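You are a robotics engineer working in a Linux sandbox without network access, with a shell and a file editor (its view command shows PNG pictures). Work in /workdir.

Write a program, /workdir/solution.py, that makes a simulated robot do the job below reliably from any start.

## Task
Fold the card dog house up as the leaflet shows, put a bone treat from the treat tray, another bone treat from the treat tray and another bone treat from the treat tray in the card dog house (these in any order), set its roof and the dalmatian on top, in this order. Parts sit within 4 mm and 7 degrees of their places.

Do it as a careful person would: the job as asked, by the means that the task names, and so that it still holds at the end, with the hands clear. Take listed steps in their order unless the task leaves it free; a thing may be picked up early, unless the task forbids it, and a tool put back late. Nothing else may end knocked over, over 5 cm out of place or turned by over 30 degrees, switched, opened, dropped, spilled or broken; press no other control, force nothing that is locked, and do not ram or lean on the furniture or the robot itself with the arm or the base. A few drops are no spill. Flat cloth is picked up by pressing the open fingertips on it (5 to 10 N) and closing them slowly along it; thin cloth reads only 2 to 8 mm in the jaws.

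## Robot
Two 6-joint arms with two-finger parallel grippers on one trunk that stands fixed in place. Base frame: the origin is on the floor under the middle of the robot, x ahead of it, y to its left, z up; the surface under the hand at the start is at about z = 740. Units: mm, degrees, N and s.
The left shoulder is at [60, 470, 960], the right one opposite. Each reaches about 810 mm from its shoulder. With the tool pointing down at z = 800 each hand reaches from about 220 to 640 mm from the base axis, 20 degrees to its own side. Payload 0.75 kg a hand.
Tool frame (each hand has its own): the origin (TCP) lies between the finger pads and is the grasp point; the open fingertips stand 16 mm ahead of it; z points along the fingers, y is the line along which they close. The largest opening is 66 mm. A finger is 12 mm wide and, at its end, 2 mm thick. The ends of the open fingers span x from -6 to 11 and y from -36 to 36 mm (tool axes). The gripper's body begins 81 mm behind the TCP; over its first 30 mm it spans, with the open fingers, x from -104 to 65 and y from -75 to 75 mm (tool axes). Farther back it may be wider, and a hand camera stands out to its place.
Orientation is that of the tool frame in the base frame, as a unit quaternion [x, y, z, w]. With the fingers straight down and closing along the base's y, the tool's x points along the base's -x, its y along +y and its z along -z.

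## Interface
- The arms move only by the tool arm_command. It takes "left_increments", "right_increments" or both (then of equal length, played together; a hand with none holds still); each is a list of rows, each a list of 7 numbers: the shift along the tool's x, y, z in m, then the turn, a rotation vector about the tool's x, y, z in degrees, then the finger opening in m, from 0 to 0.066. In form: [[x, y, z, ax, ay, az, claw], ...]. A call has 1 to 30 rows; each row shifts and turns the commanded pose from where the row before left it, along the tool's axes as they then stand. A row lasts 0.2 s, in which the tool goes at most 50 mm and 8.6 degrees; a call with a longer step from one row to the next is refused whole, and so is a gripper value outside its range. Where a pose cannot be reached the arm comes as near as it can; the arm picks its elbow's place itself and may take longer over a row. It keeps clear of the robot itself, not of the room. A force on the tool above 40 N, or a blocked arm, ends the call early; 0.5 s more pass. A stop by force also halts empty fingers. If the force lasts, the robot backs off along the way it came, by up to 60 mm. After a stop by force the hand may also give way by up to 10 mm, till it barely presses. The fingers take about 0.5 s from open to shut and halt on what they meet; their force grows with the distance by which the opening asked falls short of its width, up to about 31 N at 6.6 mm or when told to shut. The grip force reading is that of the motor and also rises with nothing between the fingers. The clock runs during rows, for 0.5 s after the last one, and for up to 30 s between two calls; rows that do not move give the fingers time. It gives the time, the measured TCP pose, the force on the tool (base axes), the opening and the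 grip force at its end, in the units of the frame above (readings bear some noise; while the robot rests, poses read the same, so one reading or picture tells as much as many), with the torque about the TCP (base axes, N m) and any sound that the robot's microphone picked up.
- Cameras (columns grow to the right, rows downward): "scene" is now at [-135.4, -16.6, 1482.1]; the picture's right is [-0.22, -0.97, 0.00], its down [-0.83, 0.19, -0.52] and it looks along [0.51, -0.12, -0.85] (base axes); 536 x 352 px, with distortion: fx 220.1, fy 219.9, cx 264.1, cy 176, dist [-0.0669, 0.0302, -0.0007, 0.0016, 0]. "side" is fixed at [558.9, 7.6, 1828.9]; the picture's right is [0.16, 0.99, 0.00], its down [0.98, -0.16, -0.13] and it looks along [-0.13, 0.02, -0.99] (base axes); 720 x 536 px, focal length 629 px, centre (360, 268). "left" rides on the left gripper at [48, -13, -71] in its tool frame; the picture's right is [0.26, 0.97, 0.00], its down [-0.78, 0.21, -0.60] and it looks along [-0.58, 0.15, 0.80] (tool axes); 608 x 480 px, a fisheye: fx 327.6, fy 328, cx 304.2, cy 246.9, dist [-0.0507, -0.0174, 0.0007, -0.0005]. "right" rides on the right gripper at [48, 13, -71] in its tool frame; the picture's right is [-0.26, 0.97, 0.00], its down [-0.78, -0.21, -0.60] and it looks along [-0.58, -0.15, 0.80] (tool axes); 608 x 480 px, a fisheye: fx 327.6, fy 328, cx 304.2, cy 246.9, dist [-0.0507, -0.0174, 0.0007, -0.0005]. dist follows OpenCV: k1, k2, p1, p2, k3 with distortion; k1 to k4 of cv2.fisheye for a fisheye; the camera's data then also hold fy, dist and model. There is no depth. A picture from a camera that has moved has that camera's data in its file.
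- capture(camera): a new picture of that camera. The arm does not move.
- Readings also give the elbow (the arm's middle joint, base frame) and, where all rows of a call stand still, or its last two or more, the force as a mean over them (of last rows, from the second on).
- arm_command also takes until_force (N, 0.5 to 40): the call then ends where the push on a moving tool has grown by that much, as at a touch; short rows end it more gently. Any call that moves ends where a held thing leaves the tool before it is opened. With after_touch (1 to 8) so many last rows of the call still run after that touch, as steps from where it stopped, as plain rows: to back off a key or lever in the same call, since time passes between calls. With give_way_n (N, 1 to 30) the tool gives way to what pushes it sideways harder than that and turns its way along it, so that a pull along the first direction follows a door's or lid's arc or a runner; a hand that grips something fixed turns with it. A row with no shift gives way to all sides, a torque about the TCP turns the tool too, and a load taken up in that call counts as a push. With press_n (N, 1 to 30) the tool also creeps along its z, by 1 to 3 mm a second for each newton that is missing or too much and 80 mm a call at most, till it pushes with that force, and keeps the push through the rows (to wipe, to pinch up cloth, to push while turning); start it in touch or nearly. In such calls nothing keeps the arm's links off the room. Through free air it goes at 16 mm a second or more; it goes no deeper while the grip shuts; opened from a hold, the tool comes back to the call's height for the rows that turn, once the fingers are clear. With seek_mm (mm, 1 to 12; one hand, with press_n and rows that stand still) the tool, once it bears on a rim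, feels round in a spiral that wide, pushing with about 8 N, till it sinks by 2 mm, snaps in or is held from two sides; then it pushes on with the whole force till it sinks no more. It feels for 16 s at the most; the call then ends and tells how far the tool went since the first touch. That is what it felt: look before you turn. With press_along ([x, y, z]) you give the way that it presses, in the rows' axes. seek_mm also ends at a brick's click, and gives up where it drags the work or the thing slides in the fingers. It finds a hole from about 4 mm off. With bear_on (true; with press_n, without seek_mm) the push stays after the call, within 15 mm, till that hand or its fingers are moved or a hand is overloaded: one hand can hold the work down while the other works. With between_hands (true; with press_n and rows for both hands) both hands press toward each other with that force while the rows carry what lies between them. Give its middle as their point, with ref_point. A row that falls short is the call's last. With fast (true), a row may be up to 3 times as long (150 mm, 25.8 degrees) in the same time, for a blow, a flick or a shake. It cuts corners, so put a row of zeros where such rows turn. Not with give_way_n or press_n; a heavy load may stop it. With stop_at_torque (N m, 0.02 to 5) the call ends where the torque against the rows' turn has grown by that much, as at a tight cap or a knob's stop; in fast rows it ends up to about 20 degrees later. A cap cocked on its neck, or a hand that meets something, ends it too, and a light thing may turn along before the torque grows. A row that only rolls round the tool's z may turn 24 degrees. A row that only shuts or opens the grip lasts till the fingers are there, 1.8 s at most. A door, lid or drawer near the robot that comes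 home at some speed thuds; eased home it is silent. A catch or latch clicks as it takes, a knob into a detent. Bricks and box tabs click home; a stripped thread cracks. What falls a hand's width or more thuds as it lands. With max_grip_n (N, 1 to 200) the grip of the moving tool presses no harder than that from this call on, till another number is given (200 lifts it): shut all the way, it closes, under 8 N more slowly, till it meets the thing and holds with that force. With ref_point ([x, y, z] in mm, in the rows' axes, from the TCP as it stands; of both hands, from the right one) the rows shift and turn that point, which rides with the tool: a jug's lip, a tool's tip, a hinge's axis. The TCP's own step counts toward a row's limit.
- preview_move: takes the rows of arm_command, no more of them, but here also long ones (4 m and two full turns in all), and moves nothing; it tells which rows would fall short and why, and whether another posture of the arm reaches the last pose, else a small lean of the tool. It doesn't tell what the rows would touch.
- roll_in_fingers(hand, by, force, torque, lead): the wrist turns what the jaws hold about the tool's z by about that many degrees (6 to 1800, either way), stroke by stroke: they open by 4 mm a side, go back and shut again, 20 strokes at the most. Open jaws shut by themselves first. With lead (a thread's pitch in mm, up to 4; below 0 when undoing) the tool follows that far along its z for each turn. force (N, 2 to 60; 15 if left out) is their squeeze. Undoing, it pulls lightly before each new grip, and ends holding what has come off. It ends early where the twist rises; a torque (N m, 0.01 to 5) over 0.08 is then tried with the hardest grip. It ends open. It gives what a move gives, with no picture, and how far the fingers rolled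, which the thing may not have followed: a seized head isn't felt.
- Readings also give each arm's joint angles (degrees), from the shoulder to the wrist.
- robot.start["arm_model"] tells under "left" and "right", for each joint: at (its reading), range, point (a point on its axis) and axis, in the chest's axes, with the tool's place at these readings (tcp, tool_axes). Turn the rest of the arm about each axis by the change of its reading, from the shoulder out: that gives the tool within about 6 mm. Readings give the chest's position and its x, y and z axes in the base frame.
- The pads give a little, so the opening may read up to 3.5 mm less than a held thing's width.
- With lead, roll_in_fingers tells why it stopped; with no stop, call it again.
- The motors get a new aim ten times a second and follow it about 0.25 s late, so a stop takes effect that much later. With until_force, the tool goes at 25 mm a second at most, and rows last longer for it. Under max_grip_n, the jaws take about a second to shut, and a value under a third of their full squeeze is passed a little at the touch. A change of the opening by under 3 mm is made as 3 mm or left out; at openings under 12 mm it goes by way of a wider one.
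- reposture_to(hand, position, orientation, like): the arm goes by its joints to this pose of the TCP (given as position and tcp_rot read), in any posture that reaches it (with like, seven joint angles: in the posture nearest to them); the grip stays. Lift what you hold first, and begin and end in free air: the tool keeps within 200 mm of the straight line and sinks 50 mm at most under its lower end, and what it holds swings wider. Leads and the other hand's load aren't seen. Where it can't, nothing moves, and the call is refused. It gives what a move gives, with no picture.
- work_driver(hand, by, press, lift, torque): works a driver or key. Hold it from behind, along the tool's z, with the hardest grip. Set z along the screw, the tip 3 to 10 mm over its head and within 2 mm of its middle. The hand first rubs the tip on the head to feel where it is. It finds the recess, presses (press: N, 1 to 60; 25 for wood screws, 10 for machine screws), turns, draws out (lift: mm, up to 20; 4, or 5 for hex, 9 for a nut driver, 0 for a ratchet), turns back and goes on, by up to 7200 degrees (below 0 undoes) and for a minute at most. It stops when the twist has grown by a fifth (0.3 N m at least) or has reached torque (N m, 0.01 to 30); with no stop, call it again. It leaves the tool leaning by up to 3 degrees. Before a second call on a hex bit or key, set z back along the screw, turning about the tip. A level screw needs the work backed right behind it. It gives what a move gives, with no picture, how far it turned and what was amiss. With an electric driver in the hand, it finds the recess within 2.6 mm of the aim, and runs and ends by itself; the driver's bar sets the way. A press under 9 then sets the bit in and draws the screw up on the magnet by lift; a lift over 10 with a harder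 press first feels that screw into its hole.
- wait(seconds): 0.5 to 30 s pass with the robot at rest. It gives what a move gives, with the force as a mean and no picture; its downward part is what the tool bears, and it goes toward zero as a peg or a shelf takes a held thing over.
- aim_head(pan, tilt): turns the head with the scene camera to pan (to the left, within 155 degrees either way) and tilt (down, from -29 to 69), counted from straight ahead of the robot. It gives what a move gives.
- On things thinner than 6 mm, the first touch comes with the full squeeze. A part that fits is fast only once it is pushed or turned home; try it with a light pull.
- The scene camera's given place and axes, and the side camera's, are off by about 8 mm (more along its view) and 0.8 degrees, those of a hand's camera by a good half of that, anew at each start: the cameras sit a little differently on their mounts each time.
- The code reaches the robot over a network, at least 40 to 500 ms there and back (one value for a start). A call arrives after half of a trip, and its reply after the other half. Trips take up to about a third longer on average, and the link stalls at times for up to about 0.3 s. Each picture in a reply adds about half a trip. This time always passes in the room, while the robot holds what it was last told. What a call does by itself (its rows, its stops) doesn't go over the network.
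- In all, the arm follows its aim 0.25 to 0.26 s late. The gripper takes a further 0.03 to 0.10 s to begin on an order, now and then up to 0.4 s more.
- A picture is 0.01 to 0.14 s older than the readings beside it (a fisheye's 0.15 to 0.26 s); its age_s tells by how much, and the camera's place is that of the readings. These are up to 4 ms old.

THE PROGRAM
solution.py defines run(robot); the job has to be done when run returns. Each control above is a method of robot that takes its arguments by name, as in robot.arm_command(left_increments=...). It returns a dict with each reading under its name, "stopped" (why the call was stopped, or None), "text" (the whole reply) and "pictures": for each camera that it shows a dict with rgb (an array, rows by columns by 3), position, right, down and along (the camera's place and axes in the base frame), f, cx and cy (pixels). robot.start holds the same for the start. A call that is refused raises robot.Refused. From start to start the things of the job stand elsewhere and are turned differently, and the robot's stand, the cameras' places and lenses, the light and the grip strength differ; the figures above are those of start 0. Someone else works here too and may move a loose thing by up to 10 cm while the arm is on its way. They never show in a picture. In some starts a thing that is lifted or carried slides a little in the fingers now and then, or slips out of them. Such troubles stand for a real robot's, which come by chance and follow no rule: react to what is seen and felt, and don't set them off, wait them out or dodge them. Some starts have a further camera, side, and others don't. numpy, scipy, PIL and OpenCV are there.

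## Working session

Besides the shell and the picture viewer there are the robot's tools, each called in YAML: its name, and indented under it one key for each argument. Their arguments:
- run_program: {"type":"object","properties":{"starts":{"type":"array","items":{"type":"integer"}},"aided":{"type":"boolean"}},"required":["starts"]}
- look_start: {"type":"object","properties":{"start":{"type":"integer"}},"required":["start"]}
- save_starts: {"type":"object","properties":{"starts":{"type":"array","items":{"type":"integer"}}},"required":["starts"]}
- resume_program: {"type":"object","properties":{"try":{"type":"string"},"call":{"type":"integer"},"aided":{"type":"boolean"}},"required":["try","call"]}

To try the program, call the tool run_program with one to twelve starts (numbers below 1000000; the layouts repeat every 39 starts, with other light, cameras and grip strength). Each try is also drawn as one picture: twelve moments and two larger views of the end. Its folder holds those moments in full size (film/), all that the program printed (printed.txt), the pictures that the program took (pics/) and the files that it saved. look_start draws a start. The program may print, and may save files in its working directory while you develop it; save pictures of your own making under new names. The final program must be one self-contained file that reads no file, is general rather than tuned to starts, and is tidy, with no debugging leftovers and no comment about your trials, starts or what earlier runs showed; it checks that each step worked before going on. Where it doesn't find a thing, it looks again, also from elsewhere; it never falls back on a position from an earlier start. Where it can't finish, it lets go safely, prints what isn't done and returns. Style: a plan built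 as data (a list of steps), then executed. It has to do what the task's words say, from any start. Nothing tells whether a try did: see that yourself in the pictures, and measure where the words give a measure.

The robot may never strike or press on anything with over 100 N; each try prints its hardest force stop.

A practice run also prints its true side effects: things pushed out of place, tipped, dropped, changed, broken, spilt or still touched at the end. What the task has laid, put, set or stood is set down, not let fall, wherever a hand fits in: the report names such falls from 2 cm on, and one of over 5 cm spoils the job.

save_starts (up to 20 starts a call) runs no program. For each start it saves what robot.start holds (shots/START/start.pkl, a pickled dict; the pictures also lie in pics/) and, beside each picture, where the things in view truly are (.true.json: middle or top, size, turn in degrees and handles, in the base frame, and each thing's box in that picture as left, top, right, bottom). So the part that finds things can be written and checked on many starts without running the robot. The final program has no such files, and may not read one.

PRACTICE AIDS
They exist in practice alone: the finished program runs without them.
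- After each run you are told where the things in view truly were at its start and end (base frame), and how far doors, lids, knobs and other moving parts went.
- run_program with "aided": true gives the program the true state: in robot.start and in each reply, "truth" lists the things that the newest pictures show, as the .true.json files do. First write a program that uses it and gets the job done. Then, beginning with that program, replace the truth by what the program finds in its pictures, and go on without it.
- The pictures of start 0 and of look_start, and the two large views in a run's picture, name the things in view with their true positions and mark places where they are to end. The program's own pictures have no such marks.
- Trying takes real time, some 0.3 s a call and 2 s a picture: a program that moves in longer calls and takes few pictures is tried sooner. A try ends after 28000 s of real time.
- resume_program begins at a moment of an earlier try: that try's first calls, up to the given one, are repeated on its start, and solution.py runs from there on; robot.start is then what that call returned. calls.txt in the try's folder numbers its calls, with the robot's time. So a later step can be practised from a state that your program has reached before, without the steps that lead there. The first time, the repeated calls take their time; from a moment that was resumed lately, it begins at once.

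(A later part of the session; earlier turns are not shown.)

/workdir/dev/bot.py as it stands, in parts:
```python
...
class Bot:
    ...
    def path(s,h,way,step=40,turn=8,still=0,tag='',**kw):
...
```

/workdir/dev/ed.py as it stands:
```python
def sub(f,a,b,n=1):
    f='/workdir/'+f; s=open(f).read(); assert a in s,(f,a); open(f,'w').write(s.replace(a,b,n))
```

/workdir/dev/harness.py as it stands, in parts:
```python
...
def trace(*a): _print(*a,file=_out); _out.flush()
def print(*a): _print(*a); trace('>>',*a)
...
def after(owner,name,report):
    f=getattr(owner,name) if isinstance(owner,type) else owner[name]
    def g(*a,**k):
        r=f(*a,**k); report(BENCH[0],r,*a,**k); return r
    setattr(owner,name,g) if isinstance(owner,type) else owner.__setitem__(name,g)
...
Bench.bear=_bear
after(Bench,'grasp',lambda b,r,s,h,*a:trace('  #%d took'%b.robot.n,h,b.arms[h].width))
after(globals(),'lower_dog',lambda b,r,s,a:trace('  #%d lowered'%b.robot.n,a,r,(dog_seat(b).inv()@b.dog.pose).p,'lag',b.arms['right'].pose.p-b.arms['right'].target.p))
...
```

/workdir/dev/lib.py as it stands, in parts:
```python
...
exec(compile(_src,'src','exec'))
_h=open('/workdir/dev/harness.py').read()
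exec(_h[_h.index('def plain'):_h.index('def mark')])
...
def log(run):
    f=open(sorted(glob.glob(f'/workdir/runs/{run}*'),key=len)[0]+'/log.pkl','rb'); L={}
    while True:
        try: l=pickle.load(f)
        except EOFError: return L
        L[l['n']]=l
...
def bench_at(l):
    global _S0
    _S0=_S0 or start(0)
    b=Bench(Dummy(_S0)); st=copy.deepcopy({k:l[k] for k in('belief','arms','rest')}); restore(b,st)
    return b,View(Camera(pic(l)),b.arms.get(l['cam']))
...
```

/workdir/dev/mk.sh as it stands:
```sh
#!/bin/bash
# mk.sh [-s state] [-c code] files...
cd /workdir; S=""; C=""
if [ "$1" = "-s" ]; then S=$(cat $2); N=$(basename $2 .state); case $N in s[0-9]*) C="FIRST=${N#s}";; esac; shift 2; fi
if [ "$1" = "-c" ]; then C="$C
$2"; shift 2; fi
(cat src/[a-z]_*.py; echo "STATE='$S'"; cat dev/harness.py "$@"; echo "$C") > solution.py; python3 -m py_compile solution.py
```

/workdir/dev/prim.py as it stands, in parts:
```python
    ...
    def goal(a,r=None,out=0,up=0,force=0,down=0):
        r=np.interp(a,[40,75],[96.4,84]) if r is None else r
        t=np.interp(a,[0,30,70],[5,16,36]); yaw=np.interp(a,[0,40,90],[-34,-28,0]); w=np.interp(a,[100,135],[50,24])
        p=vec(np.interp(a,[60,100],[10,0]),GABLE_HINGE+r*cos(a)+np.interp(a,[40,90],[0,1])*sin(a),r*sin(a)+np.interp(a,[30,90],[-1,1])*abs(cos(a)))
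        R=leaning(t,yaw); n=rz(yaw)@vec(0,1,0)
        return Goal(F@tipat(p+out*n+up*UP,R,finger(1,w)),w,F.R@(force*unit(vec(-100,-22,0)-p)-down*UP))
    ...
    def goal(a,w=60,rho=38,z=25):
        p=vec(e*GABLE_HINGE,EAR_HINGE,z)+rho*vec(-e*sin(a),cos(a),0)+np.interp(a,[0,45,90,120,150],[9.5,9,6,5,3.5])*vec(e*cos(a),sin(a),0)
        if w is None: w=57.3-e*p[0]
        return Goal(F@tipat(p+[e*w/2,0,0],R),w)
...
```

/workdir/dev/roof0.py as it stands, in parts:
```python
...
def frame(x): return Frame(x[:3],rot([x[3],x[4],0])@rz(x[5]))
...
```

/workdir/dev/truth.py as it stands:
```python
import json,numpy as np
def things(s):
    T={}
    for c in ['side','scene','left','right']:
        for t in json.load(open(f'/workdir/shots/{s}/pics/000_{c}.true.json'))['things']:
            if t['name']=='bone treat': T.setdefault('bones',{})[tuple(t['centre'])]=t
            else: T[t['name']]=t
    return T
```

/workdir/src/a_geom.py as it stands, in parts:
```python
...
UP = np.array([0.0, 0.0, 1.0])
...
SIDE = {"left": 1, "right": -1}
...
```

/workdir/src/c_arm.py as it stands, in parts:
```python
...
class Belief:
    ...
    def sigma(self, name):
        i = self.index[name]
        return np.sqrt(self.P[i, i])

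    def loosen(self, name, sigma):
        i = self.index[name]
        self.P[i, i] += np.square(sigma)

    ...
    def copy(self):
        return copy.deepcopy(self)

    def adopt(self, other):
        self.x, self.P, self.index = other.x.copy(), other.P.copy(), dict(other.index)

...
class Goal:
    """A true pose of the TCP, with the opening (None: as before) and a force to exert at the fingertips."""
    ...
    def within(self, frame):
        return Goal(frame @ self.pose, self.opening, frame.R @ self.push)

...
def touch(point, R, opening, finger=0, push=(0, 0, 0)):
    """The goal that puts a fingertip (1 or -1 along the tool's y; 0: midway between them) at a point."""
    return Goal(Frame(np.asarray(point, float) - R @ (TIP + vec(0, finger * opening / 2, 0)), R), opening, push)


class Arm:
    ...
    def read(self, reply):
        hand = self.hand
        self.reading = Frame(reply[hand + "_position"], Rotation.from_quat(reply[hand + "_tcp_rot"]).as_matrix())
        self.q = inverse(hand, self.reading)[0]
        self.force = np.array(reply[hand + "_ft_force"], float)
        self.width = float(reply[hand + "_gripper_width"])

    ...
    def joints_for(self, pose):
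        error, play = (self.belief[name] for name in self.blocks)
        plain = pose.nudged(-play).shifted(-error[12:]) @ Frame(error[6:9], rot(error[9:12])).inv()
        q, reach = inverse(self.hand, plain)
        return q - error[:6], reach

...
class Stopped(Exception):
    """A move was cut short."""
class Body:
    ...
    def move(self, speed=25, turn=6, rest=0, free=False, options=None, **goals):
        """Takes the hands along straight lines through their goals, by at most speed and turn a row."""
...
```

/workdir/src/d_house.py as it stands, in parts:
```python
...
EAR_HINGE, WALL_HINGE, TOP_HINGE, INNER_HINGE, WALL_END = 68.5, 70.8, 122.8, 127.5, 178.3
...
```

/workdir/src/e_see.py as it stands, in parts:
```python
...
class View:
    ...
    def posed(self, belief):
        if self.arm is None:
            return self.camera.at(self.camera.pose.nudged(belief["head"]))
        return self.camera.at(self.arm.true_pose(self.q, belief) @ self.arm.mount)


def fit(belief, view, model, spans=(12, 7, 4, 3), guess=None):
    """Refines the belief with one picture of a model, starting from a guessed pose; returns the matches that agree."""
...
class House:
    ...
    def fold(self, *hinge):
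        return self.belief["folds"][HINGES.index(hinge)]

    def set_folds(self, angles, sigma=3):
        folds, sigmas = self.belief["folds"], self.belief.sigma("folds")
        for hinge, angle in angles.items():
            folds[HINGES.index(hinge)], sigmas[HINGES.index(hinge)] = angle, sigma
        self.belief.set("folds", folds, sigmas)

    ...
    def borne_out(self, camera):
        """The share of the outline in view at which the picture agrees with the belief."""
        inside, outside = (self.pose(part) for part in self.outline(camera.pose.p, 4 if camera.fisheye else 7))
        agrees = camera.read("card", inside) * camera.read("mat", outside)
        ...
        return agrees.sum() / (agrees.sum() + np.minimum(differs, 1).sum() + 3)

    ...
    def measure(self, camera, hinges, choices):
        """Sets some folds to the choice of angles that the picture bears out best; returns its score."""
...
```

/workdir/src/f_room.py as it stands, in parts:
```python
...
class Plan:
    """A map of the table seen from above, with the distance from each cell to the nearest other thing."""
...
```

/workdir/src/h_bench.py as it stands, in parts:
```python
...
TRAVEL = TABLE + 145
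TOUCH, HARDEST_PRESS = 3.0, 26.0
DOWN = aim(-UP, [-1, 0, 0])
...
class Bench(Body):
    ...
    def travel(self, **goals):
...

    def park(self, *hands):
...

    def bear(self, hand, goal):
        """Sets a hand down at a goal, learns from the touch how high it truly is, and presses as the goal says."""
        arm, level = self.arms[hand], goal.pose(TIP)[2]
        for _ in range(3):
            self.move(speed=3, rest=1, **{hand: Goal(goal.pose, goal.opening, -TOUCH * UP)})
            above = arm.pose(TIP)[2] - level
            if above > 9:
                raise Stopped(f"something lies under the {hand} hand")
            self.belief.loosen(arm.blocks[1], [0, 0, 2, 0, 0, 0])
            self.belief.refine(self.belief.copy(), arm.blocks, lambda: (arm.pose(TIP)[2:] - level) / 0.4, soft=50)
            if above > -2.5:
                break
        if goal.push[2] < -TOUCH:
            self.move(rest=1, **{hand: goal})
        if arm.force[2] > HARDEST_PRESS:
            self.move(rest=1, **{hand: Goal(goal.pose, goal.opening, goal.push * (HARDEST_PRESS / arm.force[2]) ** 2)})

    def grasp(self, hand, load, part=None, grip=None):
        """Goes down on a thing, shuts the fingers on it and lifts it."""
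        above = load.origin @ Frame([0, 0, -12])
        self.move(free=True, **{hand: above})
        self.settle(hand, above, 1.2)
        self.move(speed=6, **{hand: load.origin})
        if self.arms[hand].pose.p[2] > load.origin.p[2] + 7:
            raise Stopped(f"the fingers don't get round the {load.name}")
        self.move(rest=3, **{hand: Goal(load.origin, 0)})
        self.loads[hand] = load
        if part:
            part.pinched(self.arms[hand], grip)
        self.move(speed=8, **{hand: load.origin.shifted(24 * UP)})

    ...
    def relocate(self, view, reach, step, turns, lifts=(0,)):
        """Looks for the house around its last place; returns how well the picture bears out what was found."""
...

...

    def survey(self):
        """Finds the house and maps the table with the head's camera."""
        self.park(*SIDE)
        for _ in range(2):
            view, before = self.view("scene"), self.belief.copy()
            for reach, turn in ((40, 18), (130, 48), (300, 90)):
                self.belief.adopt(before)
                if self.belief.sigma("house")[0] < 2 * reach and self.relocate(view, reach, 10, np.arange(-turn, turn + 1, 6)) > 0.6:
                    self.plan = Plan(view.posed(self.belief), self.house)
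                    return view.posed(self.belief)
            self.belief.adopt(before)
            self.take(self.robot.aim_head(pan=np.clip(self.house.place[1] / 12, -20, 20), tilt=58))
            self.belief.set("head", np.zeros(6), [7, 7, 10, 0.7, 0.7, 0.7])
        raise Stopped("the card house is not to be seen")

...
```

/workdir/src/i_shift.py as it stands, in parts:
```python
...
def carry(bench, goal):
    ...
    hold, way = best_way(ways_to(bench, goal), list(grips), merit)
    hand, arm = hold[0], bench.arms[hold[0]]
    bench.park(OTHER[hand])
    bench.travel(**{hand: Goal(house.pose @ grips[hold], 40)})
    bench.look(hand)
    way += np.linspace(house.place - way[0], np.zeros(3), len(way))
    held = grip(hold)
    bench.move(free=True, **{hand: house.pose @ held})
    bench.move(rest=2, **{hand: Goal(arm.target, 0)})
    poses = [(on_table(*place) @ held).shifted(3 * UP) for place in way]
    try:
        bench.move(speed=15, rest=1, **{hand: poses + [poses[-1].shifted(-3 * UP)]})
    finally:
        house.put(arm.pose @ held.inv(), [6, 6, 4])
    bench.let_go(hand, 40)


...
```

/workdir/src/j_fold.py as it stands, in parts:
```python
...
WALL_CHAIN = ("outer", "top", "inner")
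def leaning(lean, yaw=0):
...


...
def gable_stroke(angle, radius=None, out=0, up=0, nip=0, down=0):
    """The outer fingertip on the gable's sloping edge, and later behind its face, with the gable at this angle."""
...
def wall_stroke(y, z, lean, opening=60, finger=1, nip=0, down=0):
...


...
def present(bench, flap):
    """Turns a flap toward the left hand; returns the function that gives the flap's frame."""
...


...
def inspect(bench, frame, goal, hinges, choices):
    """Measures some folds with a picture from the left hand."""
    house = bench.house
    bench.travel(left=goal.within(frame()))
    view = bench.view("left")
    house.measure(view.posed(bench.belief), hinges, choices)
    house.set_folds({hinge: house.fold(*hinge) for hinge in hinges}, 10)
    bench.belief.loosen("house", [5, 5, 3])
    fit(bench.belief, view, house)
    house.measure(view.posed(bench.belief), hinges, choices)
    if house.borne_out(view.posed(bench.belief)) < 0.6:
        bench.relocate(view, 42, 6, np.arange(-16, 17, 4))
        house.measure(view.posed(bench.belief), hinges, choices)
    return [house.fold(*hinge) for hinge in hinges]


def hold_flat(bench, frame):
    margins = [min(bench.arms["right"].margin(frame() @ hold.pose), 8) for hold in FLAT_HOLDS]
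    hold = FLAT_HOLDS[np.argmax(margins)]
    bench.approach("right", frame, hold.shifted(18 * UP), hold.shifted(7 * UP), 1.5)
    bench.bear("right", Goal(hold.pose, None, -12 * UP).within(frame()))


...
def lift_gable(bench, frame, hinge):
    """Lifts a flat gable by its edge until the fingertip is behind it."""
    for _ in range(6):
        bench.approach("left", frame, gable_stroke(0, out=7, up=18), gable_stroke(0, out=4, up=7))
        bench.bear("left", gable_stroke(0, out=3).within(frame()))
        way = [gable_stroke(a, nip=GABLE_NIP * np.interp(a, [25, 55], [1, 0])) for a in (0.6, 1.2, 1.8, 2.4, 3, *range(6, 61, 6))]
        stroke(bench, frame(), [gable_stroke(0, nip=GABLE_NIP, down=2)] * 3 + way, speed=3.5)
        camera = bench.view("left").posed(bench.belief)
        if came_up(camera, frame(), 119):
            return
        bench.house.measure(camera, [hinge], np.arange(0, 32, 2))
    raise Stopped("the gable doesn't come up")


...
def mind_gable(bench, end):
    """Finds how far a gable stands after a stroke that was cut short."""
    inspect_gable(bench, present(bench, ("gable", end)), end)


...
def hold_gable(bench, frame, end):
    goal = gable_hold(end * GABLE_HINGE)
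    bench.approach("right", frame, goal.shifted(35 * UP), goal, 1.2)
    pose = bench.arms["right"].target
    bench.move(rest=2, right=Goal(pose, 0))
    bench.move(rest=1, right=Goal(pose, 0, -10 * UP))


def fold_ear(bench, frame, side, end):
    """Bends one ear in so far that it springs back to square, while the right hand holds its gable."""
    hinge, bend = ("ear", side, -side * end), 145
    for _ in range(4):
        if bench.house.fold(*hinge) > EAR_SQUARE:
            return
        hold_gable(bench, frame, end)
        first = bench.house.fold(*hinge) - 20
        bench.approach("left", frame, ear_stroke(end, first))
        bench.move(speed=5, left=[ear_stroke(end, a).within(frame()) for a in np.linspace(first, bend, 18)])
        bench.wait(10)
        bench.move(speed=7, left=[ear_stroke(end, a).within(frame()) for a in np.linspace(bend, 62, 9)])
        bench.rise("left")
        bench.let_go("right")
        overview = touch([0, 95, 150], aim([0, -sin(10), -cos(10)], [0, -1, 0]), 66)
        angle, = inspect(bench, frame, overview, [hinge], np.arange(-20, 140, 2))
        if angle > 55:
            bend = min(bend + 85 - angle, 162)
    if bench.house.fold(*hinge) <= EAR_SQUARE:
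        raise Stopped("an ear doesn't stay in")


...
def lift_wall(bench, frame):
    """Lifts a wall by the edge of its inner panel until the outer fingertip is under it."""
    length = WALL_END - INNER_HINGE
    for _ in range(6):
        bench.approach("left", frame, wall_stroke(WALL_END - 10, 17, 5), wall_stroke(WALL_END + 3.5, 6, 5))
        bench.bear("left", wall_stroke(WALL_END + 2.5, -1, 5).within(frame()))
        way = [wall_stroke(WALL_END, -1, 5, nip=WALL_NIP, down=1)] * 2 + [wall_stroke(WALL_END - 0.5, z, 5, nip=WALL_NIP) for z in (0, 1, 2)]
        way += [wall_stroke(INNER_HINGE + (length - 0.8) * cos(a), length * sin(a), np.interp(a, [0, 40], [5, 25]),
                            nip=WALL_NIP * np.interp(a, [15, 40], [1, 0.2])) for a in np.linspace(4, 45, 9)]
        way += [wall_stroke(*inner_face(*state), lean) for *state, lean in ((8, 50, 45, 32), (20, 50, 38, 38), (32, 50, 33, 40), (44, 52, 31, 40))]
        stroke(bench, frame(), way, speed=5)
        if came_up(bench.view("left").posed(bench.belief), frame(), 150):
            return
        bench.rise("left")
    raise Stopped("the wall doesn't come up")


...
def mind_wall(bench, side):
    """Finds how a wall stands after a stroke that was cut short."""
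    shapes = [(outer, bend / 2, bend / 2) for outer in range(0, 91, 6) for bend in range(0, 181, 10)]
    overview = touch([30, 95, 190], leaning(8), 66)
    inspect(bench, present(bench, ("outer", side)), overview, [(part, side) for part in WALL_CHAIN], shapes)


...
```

```bash
cd /workdir && cat > /tmp/e1.py <<'EOF'
import sys; sys.path.insert(0,'/workdir/dev')
from ed import sub
sub('src/h_bench.py','TOUCH, HARDEST_PRESS = 3.0, 26.0','TOUCH = 5.0')
sub('src/h_bench.py','''        for _ in range(3):
            self.move(speed=3, rest=1, **{hand: Goal(goal.pose, goal.opening, -TOUCH * UP)})
''','''        for _ in range(4):
            self.move(speed=3, rest=1, **{hand: Goal(goal.pose, goal.opening, -TOUCH * UP)})
''')
sub('src/h_bench.py','''            if above > -2.5:
                break
        if goal.push[2] < -TOUCH:
            self.move(rest=1, **{hand: goal})
        if arm.force[2] > HARDEST_PRESS:
            self.move(rest=1, **{hand: Goal(goal.pose, goal.opening, goal.push * (HARDEST_PRESS / arm.force[2]) ** 2)})
''','''            arm.wanted = arm.joints_for(goal.pose)[0]
            if above > -1:
                break
        self.move(rest=1, **{hand: goal})
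''')
sub('src/h_bench.py','''    def survey(self):
        """Finds the house and maps the table with the head's camera."""
        self.park(*SIDE)
        for _ in range(2):
            view, before = self.view("scene"), self.belief.copy()
            for reach, turn in ((40, 18), (130, 48), (300, 90)):
                self.belief.adopt(before)
                if self.belief.sigma("house")[0] < 2 * reach and self.relocate(view, reach, 10, np.arange(-turn, turn + 1, 6)) > 0.6:
                    self.plan = Plan(view.posed(self.belief), self.house)
                    return view.posed(self.belief)
            self.belief.adopt(before)
''','''    def search_house(self, view, shapes):
        """Looks for the house ever more widely, folded in any of these ways; says whether it was found."""
        before, best = self.belief.copy(), (0.6, None)
        for reach, turn in ((40, 18), (130, 48), (300, 90)):
            for angles in shapes if before.sigma("house")[0] < 2 * reach and best[0] < 0.85 else ():
                self.house.set_folds(angles, 8)
                quality = self.relocate(view, reach, 10, np.arange(-turn, turn + 1, 6))
                if quality > best[0]:
                    best = (quality + 0.01, self.belief.copy())
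                self.belief.adopt(before)
        if best[1]:
            self.belief.adopt(best[1])
        return bool(best[1])

    def survey(self, shapes=({},)):
        """Finds the house and maps the table with the head's camera."""
        self.park(*SIDE)
        for _ in range(2):
            view = self.view("scene")
            if self.search_house(view, shapes):
                self.plan = Plan(view.posed(self.belief), self.house)
                return view.posed(self.belief)
''')
sub('src/j_fold.py','''    house = bench.house
    bench.travel(left=goal.within(frame()))
    view = bench.view("left")
    house.measure(view.posed(bench.belief), hinges, choices)
    house.set_folds({hinge: house.fold(*hinge) for hinge in hinges}, 10)
    bench.belief.loosen("house", [5, 5, 3])
    fit(bench.belief, view, house)
    house.measure(view.posed(bench.belief), hinges, choices)
    if house.borne_out(view.posed(bench.belief)) < 0.6:
        bench.relocate(view, 42, 6, np.arange(-16, 17, 4))
        house.measure(view.posed(bench.belief), hinges, choices)
    return [house.fold(*hinge) for hinge in hinges]
''','''    house, belief = bench.house, bench.belief
    bench.travel(left=goal.within(frame()))
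    view, before = bench.view("left"), belief.copy()
    for shifted in (False, True):
        if shifted:
            bench.relocate(view, 42, 6, np.arange(-16, 17, 4))
        house.measure(view.posed(belief), hinges, choices)
        house.set_folds({hinge: house.fold(*hinge) for hinge in hinges}, 10)
        belief.loosen("house", [5, 5, 3])
        fit(belief, view, house)
        house.measure(view.posed(belief), hinges, choices)
        if house.borne_out(view.posed(belief)) > 0.78:
            return [house.fold(*hinge) for hinge in hinges]
        belief.adopt(before)
    raise Stopped("the fold can't be made out")
''')
sub('src/j_fold.py','''    """Finds how far a gable stands after a stroke that was cut short."""
''','''    """Finds how far a gable stands after a stroke that was cut short."""
    bench.survey([{("gable", end): angle} for angle in range(0, 121, 20)])
''')
sub('src/j_fold.py','''    shapes = [(outer, bend / 2, bend / 2) for outer in range(0, 91, 6) for bend in range(0, 181, 10)]
    overview = touch([30, 95, 190], leaning(8), 66)
    inspect(bench, present(bench, ("outer", side)), overview, [(part, side) for part in WALL_CHAIN], shapes)
''','''    def shapes(outer_step, bend_step):
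        return [(outer, bend, bend) for outer in range(0, 91, outer_step) for bend in range(0, 91, bend_step)]
    hinges = [(part, side) for part in WALL_CHAIN]
    bench.survey([dict(zip(hinges, shape)) for shape in shapes(30, 45)])
    inspect(bench, present(bench, ("outer", side)), touch([30, 95, 190], leaning(8), 66), hinges, shapes(6, 5))
''')
sub('src/j_fold.py','''    bench.bear("right", Goal(hold.pose, None, -12 * UP).within(frame()))''','''    bench.bear("right", Goal(hold.pose, None, -13 * UP).within(frame()))''')
sub('src/j_fold.py','''bench.bear("left", gable_stroke(0, out=3).within(frame()))''','''bench.bear("left", gable_stroke(0, out=3, down=2).within(frame()))''')
sub('src/j_fold.py','''bench.bear("left", wall_stroke(WALL_END + 2.5, -1, 5).within(frame()))''','''bench.bear("left", wall_stroke(WALL_END + 2.5, -1, 5, down=1).within(frame()))''')
EOF
python3 /tmp/e1.py; cat > dev/t31.py <<'EOF'
exec(open('/workdir/dev/lib.py').read())
for run,n0,end in (('043_start52',128,1),('043_start62',58,1),('043_start62',66,1),('043_start63',109,-1),('043_start60',110,-1)):
    L=log(run); n=min(k for k in L if k>=n0 and L[k]['cam']=='scene'); b,v=bench_at(L[n]); t=time.time()
    r=b.search_house(v,[{("gable", end): a} for a in range(0,121,20)])
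    T={t['name']:t for t in L[n]['truth']}; h=T['card dog house']
    print(run,n,r,b.house.place,'q%.2f'%b.house.borne_out(v.posed(b.belief)),b.belief['folds'][:2],'true',h['centre'][:2],h['yaw'],[T['card dog house %s gable'%s]['now'] for s in('front','back')],'%.1fs'%(time.time()-t))
EOF
python3 dev/t31.py
```

```text
Traceback (most recent call last):
  File "/workdir/dev/t31.py", line 6, in <module>
    print(run,n,r,b.house.place,'q%.2f'%b.house.borne_out(v.posed(b.belief)),b.belief['folds'][:2],'true',h['centre'][:2],h['yaw'],[T['card dog house %s gable'%s]['now'] for s in('front','back')],'%.1fs'%(time.time()-t))
                                                                                                                                    ~^^^^^^^^^^^^^^^^^^^^^^^^^^^^^
KeyError: 'card dog house front gable'
```

```bash
cd /workdir && sed -i "s/\[T\['card dog house %s gable'%s\]\['now'\] for s in('front','back')\]/[T.get('card dog house %s gable'%s,{}).get('now') for s in('front','back')]/" dev/t31.py && python3 dev/t31.py
```

```text
043_start52 129 True [370.1 -97.4 -21. ] q0.92 [ 0.2 51.3] true [375.0, -100.0] 159.0 [None, -0.1] 0.6s
043_start62 59 True [395.7  -6.2   0.1] q0.95 [ 0.1 75.1] true [400.0, -12.0] -180.0 [75.7, 0.0] 0.6s
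043_start62 70 True [ 396.5   -6.4 -180. ] q0.62 [0.1 0.2] true [400.0, -12.0] -180.0 [75.7, 0.0] 15.0s
043_start63 110 True [ 376.2   69.8 -175.8] q0.96 [74.8 90.7] true [385.0, 70.0] 4.0 [None, 76.2] 0.6s
043_start60 117 True [ 373.7  -88.3 -171.6] q0.89 [ 4.5 85.4] true [374.0, -86.0] -172.0 [None, 86.1] 0.6s
```

```bash
cd /workdir && cat > /tmp/e2.py <<'EOF'
import sys; sys.path.insert(0,'/workdir/dev')
from ed import sub
sub('src/h_bench.py','''    def grasp(self, hand, load, part=None, grip=None):''','''    def pinch(self, hand):
        """Shuts the fingers on a gable."""
        self.move(rest=2, **{hand: Goal(self.arms[hand].target, 0)})
        if not 0.5 < self.arms[hand].width < 8:
            raise Stopped("the gable is not between the fingers")

    def grasp(self, hand, load, part=None, grip=None):''')
sub('src/i_shift.py','''    bench.move(rest=2, **{hand: Goal(arm.target, 0)})
''','''    bench.pinch(hand)
''')
sub('src/j_fold.py','''    pose = bench.arms["right"].target
    bench.move(rest=2, right=Goal(pose, 0))
    bench.move(rest=1, right=Goal(pose, 0, -10 * UP))
''','''    bench.pinch("right")
    bench.move(rest=1, right=Goal(bench.arms["right"].target, 0, -10 * UP))
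''')
sub('dev/harness.py',"after(Bench,'grasp'","after(Bench,'pinch',lambda b,r,s,h:trace('  #%d pinch'%b.robot.n,h[0],b.arms[h].width))\nafter(Bench,'grasp'")
EOF
python3 /tmp/e2.py; grep -h "carry/\|/carry \|hold_gable" runs/043_start6[01]/forces.txt | sed -E 's/ F\[[^]]*\]//g; s/ q\[[^]]*\]//g' | cut -c1-150 | head -40; dev/mk.sh -c 'LAST=2'
```

```text
#60 carry/travel l |2| p[253. 404. 999.] w65.8 r |7| p[398.  -7. 906.] w40.0
#62 bring/carry l |3| p[253. 404. 999.] w65.8 r |3| p[399.  -5. 833.] w40.0
#63 bring/carry l |2| p[253. 404. 999.] w65.8 r |7| p[400.  -4. 832.] w0.9
#64 bring/carry l |1| p[253. 404. 999.] w65.8 r |5| p[354. -69. 835.] w0.9
#65 bring/carry l |1| p[253. 404. 999.] w65.8 r |5| p[412. -98. 836.] w0.9
#66 carry/let_go l |1| p[252. 404. 999.] w65.8 r |7| p[412. -98. 835.] w39.8
#118 carry/travel l |2| p[ 253.  405. 1003.] w63.8 r |4| p[ 387. -149.  904.] w39.6
#124 carry/travel l |2| p[ 252.  404. 1005.] w63.8 r |5| p[ 384. -150.  905.] w39.6
#130 carry/travel l |1| p[ 252.  404. 1005.] w63.8 r |5| p[ 386. -148.  902.] w39.6
#132 bring/carry l |1| p[ 252.  404. 1006.] w63.8 r |2| p[ 390. -148.  832.] w39.6
#133 bring/carry l |1| p[ 252.  404. 1006.] w63.8 r |4| p[ 390. -149.  830.] w0.9
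#134 bring/carry l |1| p[ 252.  404. 1006.] w63.8 r |3| p[405. -84. 830.] w0.9
#135 carry/let_go l |1| p[ 252.  404. 1006.] w63.8 r |7| p[404. -85. 829.] w39.8
#143 carry/travel l |3| p[ 253.  405. 1006.] w63.8 r |4| p[ 388. -192.  969.] w39.8
#144 carry/travel l |2| p[ 253.  405. 1006.] w63.8 r |6| p[398. -88. 905.] w39.8
#146 bring/carry l |2| p[ 253.  405. 1006.] w63.8 r |1| p[397. -87. 836.] w39.8
#147 bring/carry l |2| p[ 253.  405. 1006.] w63.8 r |8| p[396. -86. 834.] w0.9
#148 bring/carry l |3| p[ 252.  405. 1006.] w63.8 r |11| p[413. -75. 834.] w0.9
#149 carry/let_go l |3| p[ 252.  405. 1006.] w63.8 r |2| p[413. -76. 832.] w39.8
#183 carry/travel l |2| p[ 254.  402. 1004.] w66.0 r |5| p[ 391. -186.  960.] w39.6
#184 carry/travel l |1| p[ 253.  402. 1004.] w66.0 r |6| p[400. -96. 905.] w39.6
#186 bring/carry l |2| p[ 253.  402. 1004.] w66.0 r |2| p[403. -98. 834.] w39.6
#187 bring/carry l |2| p[ 253.  402. 1004.] w66.0 r |8| p[ 401. -100.  829.] w0.9
#188 bring/carry l |1| p[ 253.  403. 1004.] w66.0 r |6| p[350. -37. 830.] w0.9
#189 carry/let_go l |1| p[ 253.  403. 1004.] w66.0 r |2| p[350. -37. 831.] w39.8
#195 hold_gable/approach l |2| p[ 253.  403. 1004.] w66.0 r |2| p[466. -68. 849.] w35.9
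#197 hold_gable/approach l |1| p[ 253.  403. 1004.] w66.0 r |2| p[465. -72. 811.] w35.9
#202 fold_ear/hold_gable l |1| p[ 253.  403. 1004.] w66.0 r |2| p[469. -75. 810.] w0.9
#203 fold_ear/hold_gable l |1| p[ 253.  403. 1004.] w66.0 r |10| p[469. -76. 809.] w0.9
#219 hold_gable/approach l |6| p[418.  58. 903.] w65.8 r |3| p[358. -76. 846.] w35.9
#221 hold_gable/approach l |5| p[418.  58. 903.] w65.8 r |2| p[359. -73. 810.] w35.9
#224 fold_ear/hold_gable l |4| p[418.  58. 903.] w65.8 r |3| p[359. -75. 809.] w0.9
#225 fold_ear/hold_gable l |5| p[418.  58. 903.] w65.8 r |10| p[359. -76. 808.] w0.9
#241 carry/travel l |2| p[ 251.  402. 1002.] w66.0 r |9| p[356. -40. 914.] w39.8
#243 bring/carry l |2| p[ 251.  402. 1002.] w66.0 r |3| p[351. -42. 838.] w39.8
#244 bring/carry l |2| p[ 251.  402. 1002.] w66.0 r |9| p[350. -43. 835.] w0.9
#245 bring/carry l |3| p[ 250.  402. 1002.] w66.0 r |6| p[451. -81. 829.] w0.9
#246 bring/carry l |2| p[ 250.  403. 1002.] w66.0 r |11| p[475. -28. 832.] w0.9
#247 carry/let_go l |1| p[ 250.  403. 1002.] w66.0 r |9| p[475. -28. 828.] w39.8
#253 hold_gable/approach l |1| p[ 250.  403. 1002.] w66.0 r |2| p[465. -57. 848.] w35.9
```

```bash
cd /workdir && for s in 52 59 60 61 62 63; do echo -n "$s hold: "; grep "fold_ear/hold_gable\|fold_wall/hold_gable" runs/043_start$s/forces.txt | sed -E 's/.* w//' | tr '\n' ' '; echo -n " carry: "; grep "bring/carry" runs/043_start$s/forces.txt | sed -E 's/.* w([0-9.]+) r .* w([0-9.]+)/\1\n\2/' | awk '$1<10' | tr '\n' ' ' | cut -c1-100;  echo -n " steer: "; grep "bring/steer" runs/043_start$s/forces.txt | sed -E 's/.* w([0-9.]+) r .* w([0-9.]+)/\1\n\2/' | head -8| tr '\n' ' '; echo; done
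```

```text
52 hold:  carry:  steer: 0.0 0.0 0.0 0.0 0.0 0.0 0.0 0.0 
59 hold: 0.8 0.8 0.8 1.0 0.8 1.0 0.8 0.8 0.8 0.8 0.8 0.8  carry: 0.8 0.8 0.8 0.8 0.8 9.8 0.8 9.8 0.8 9.8 1.0 0.8 0.8 1.0 0.8 0.8 0.8 0.8 
 steer: 0.0 0.0 0.0 0.0 0.0 0.0 0.0 0.0 
60 hold: 0.9 0.9 0.9 0.9 0.9 0.9 0.9 0.9 0.9 0.9 0.9 0.9  carry: 0.9 0.9 0.9 0.9 0.9 0.9 0.9 0.9 0.9 0.9 0.9 0.9 0.9 0.9 0.9 0.9 0.9 0.9 0.9 
 steer: 0.0 0.0 0.0 0.0 0.0 0.0 0.0 0.0 
61 hold: 0.8 0.9 0.8 0.9 0.8 0.9 0.8 0.8 0.8 0.9 0.8 0.9  carry: 0.8 0.8 0.9 0.8 0.8 0.8 0.8 0.8 0.9 0.8 0.8 1.1 0.9 
 steer: 0.0 0.0 0.0 0.0 0.0 0.0 0.0 0.0 
62 hold:  carry: 0.0 0.0 0.0 
 steer: 0.0 0.0 0.0 0.0 0.0 0.0 0.0 0.0 
63 hold: 1.1 1.1 1.1 1.1 1.1 1.1 0.0 0.0 0.0 0.0 0.0 0.0 0.0 0.0 0.0 0.0 0.0 0.0 0.0 0.0  carry: 1.1 1.1 1.1 1.1 1.8 1.1 1.1 1.1 1.1 1.1 1.1 0.0 0.0 1.4 1.4 1.1 1.1 1.1 1.1 2.2 1.1 1.1 1.1 1.1 1.1 
 steer: 0.0 0.0 0.0 0.0 0.0 0.0 0.0 0.0 
```

```bash
cd /workdir && sed -i 's/if not 0.5 < self.arms\[hand\].width < 8/if not 0.2 < self.arms[hand].width < 8/' src/h_bench.py && dev/mk.sh -c 'LAST=2'
```

```text
(no output)
```

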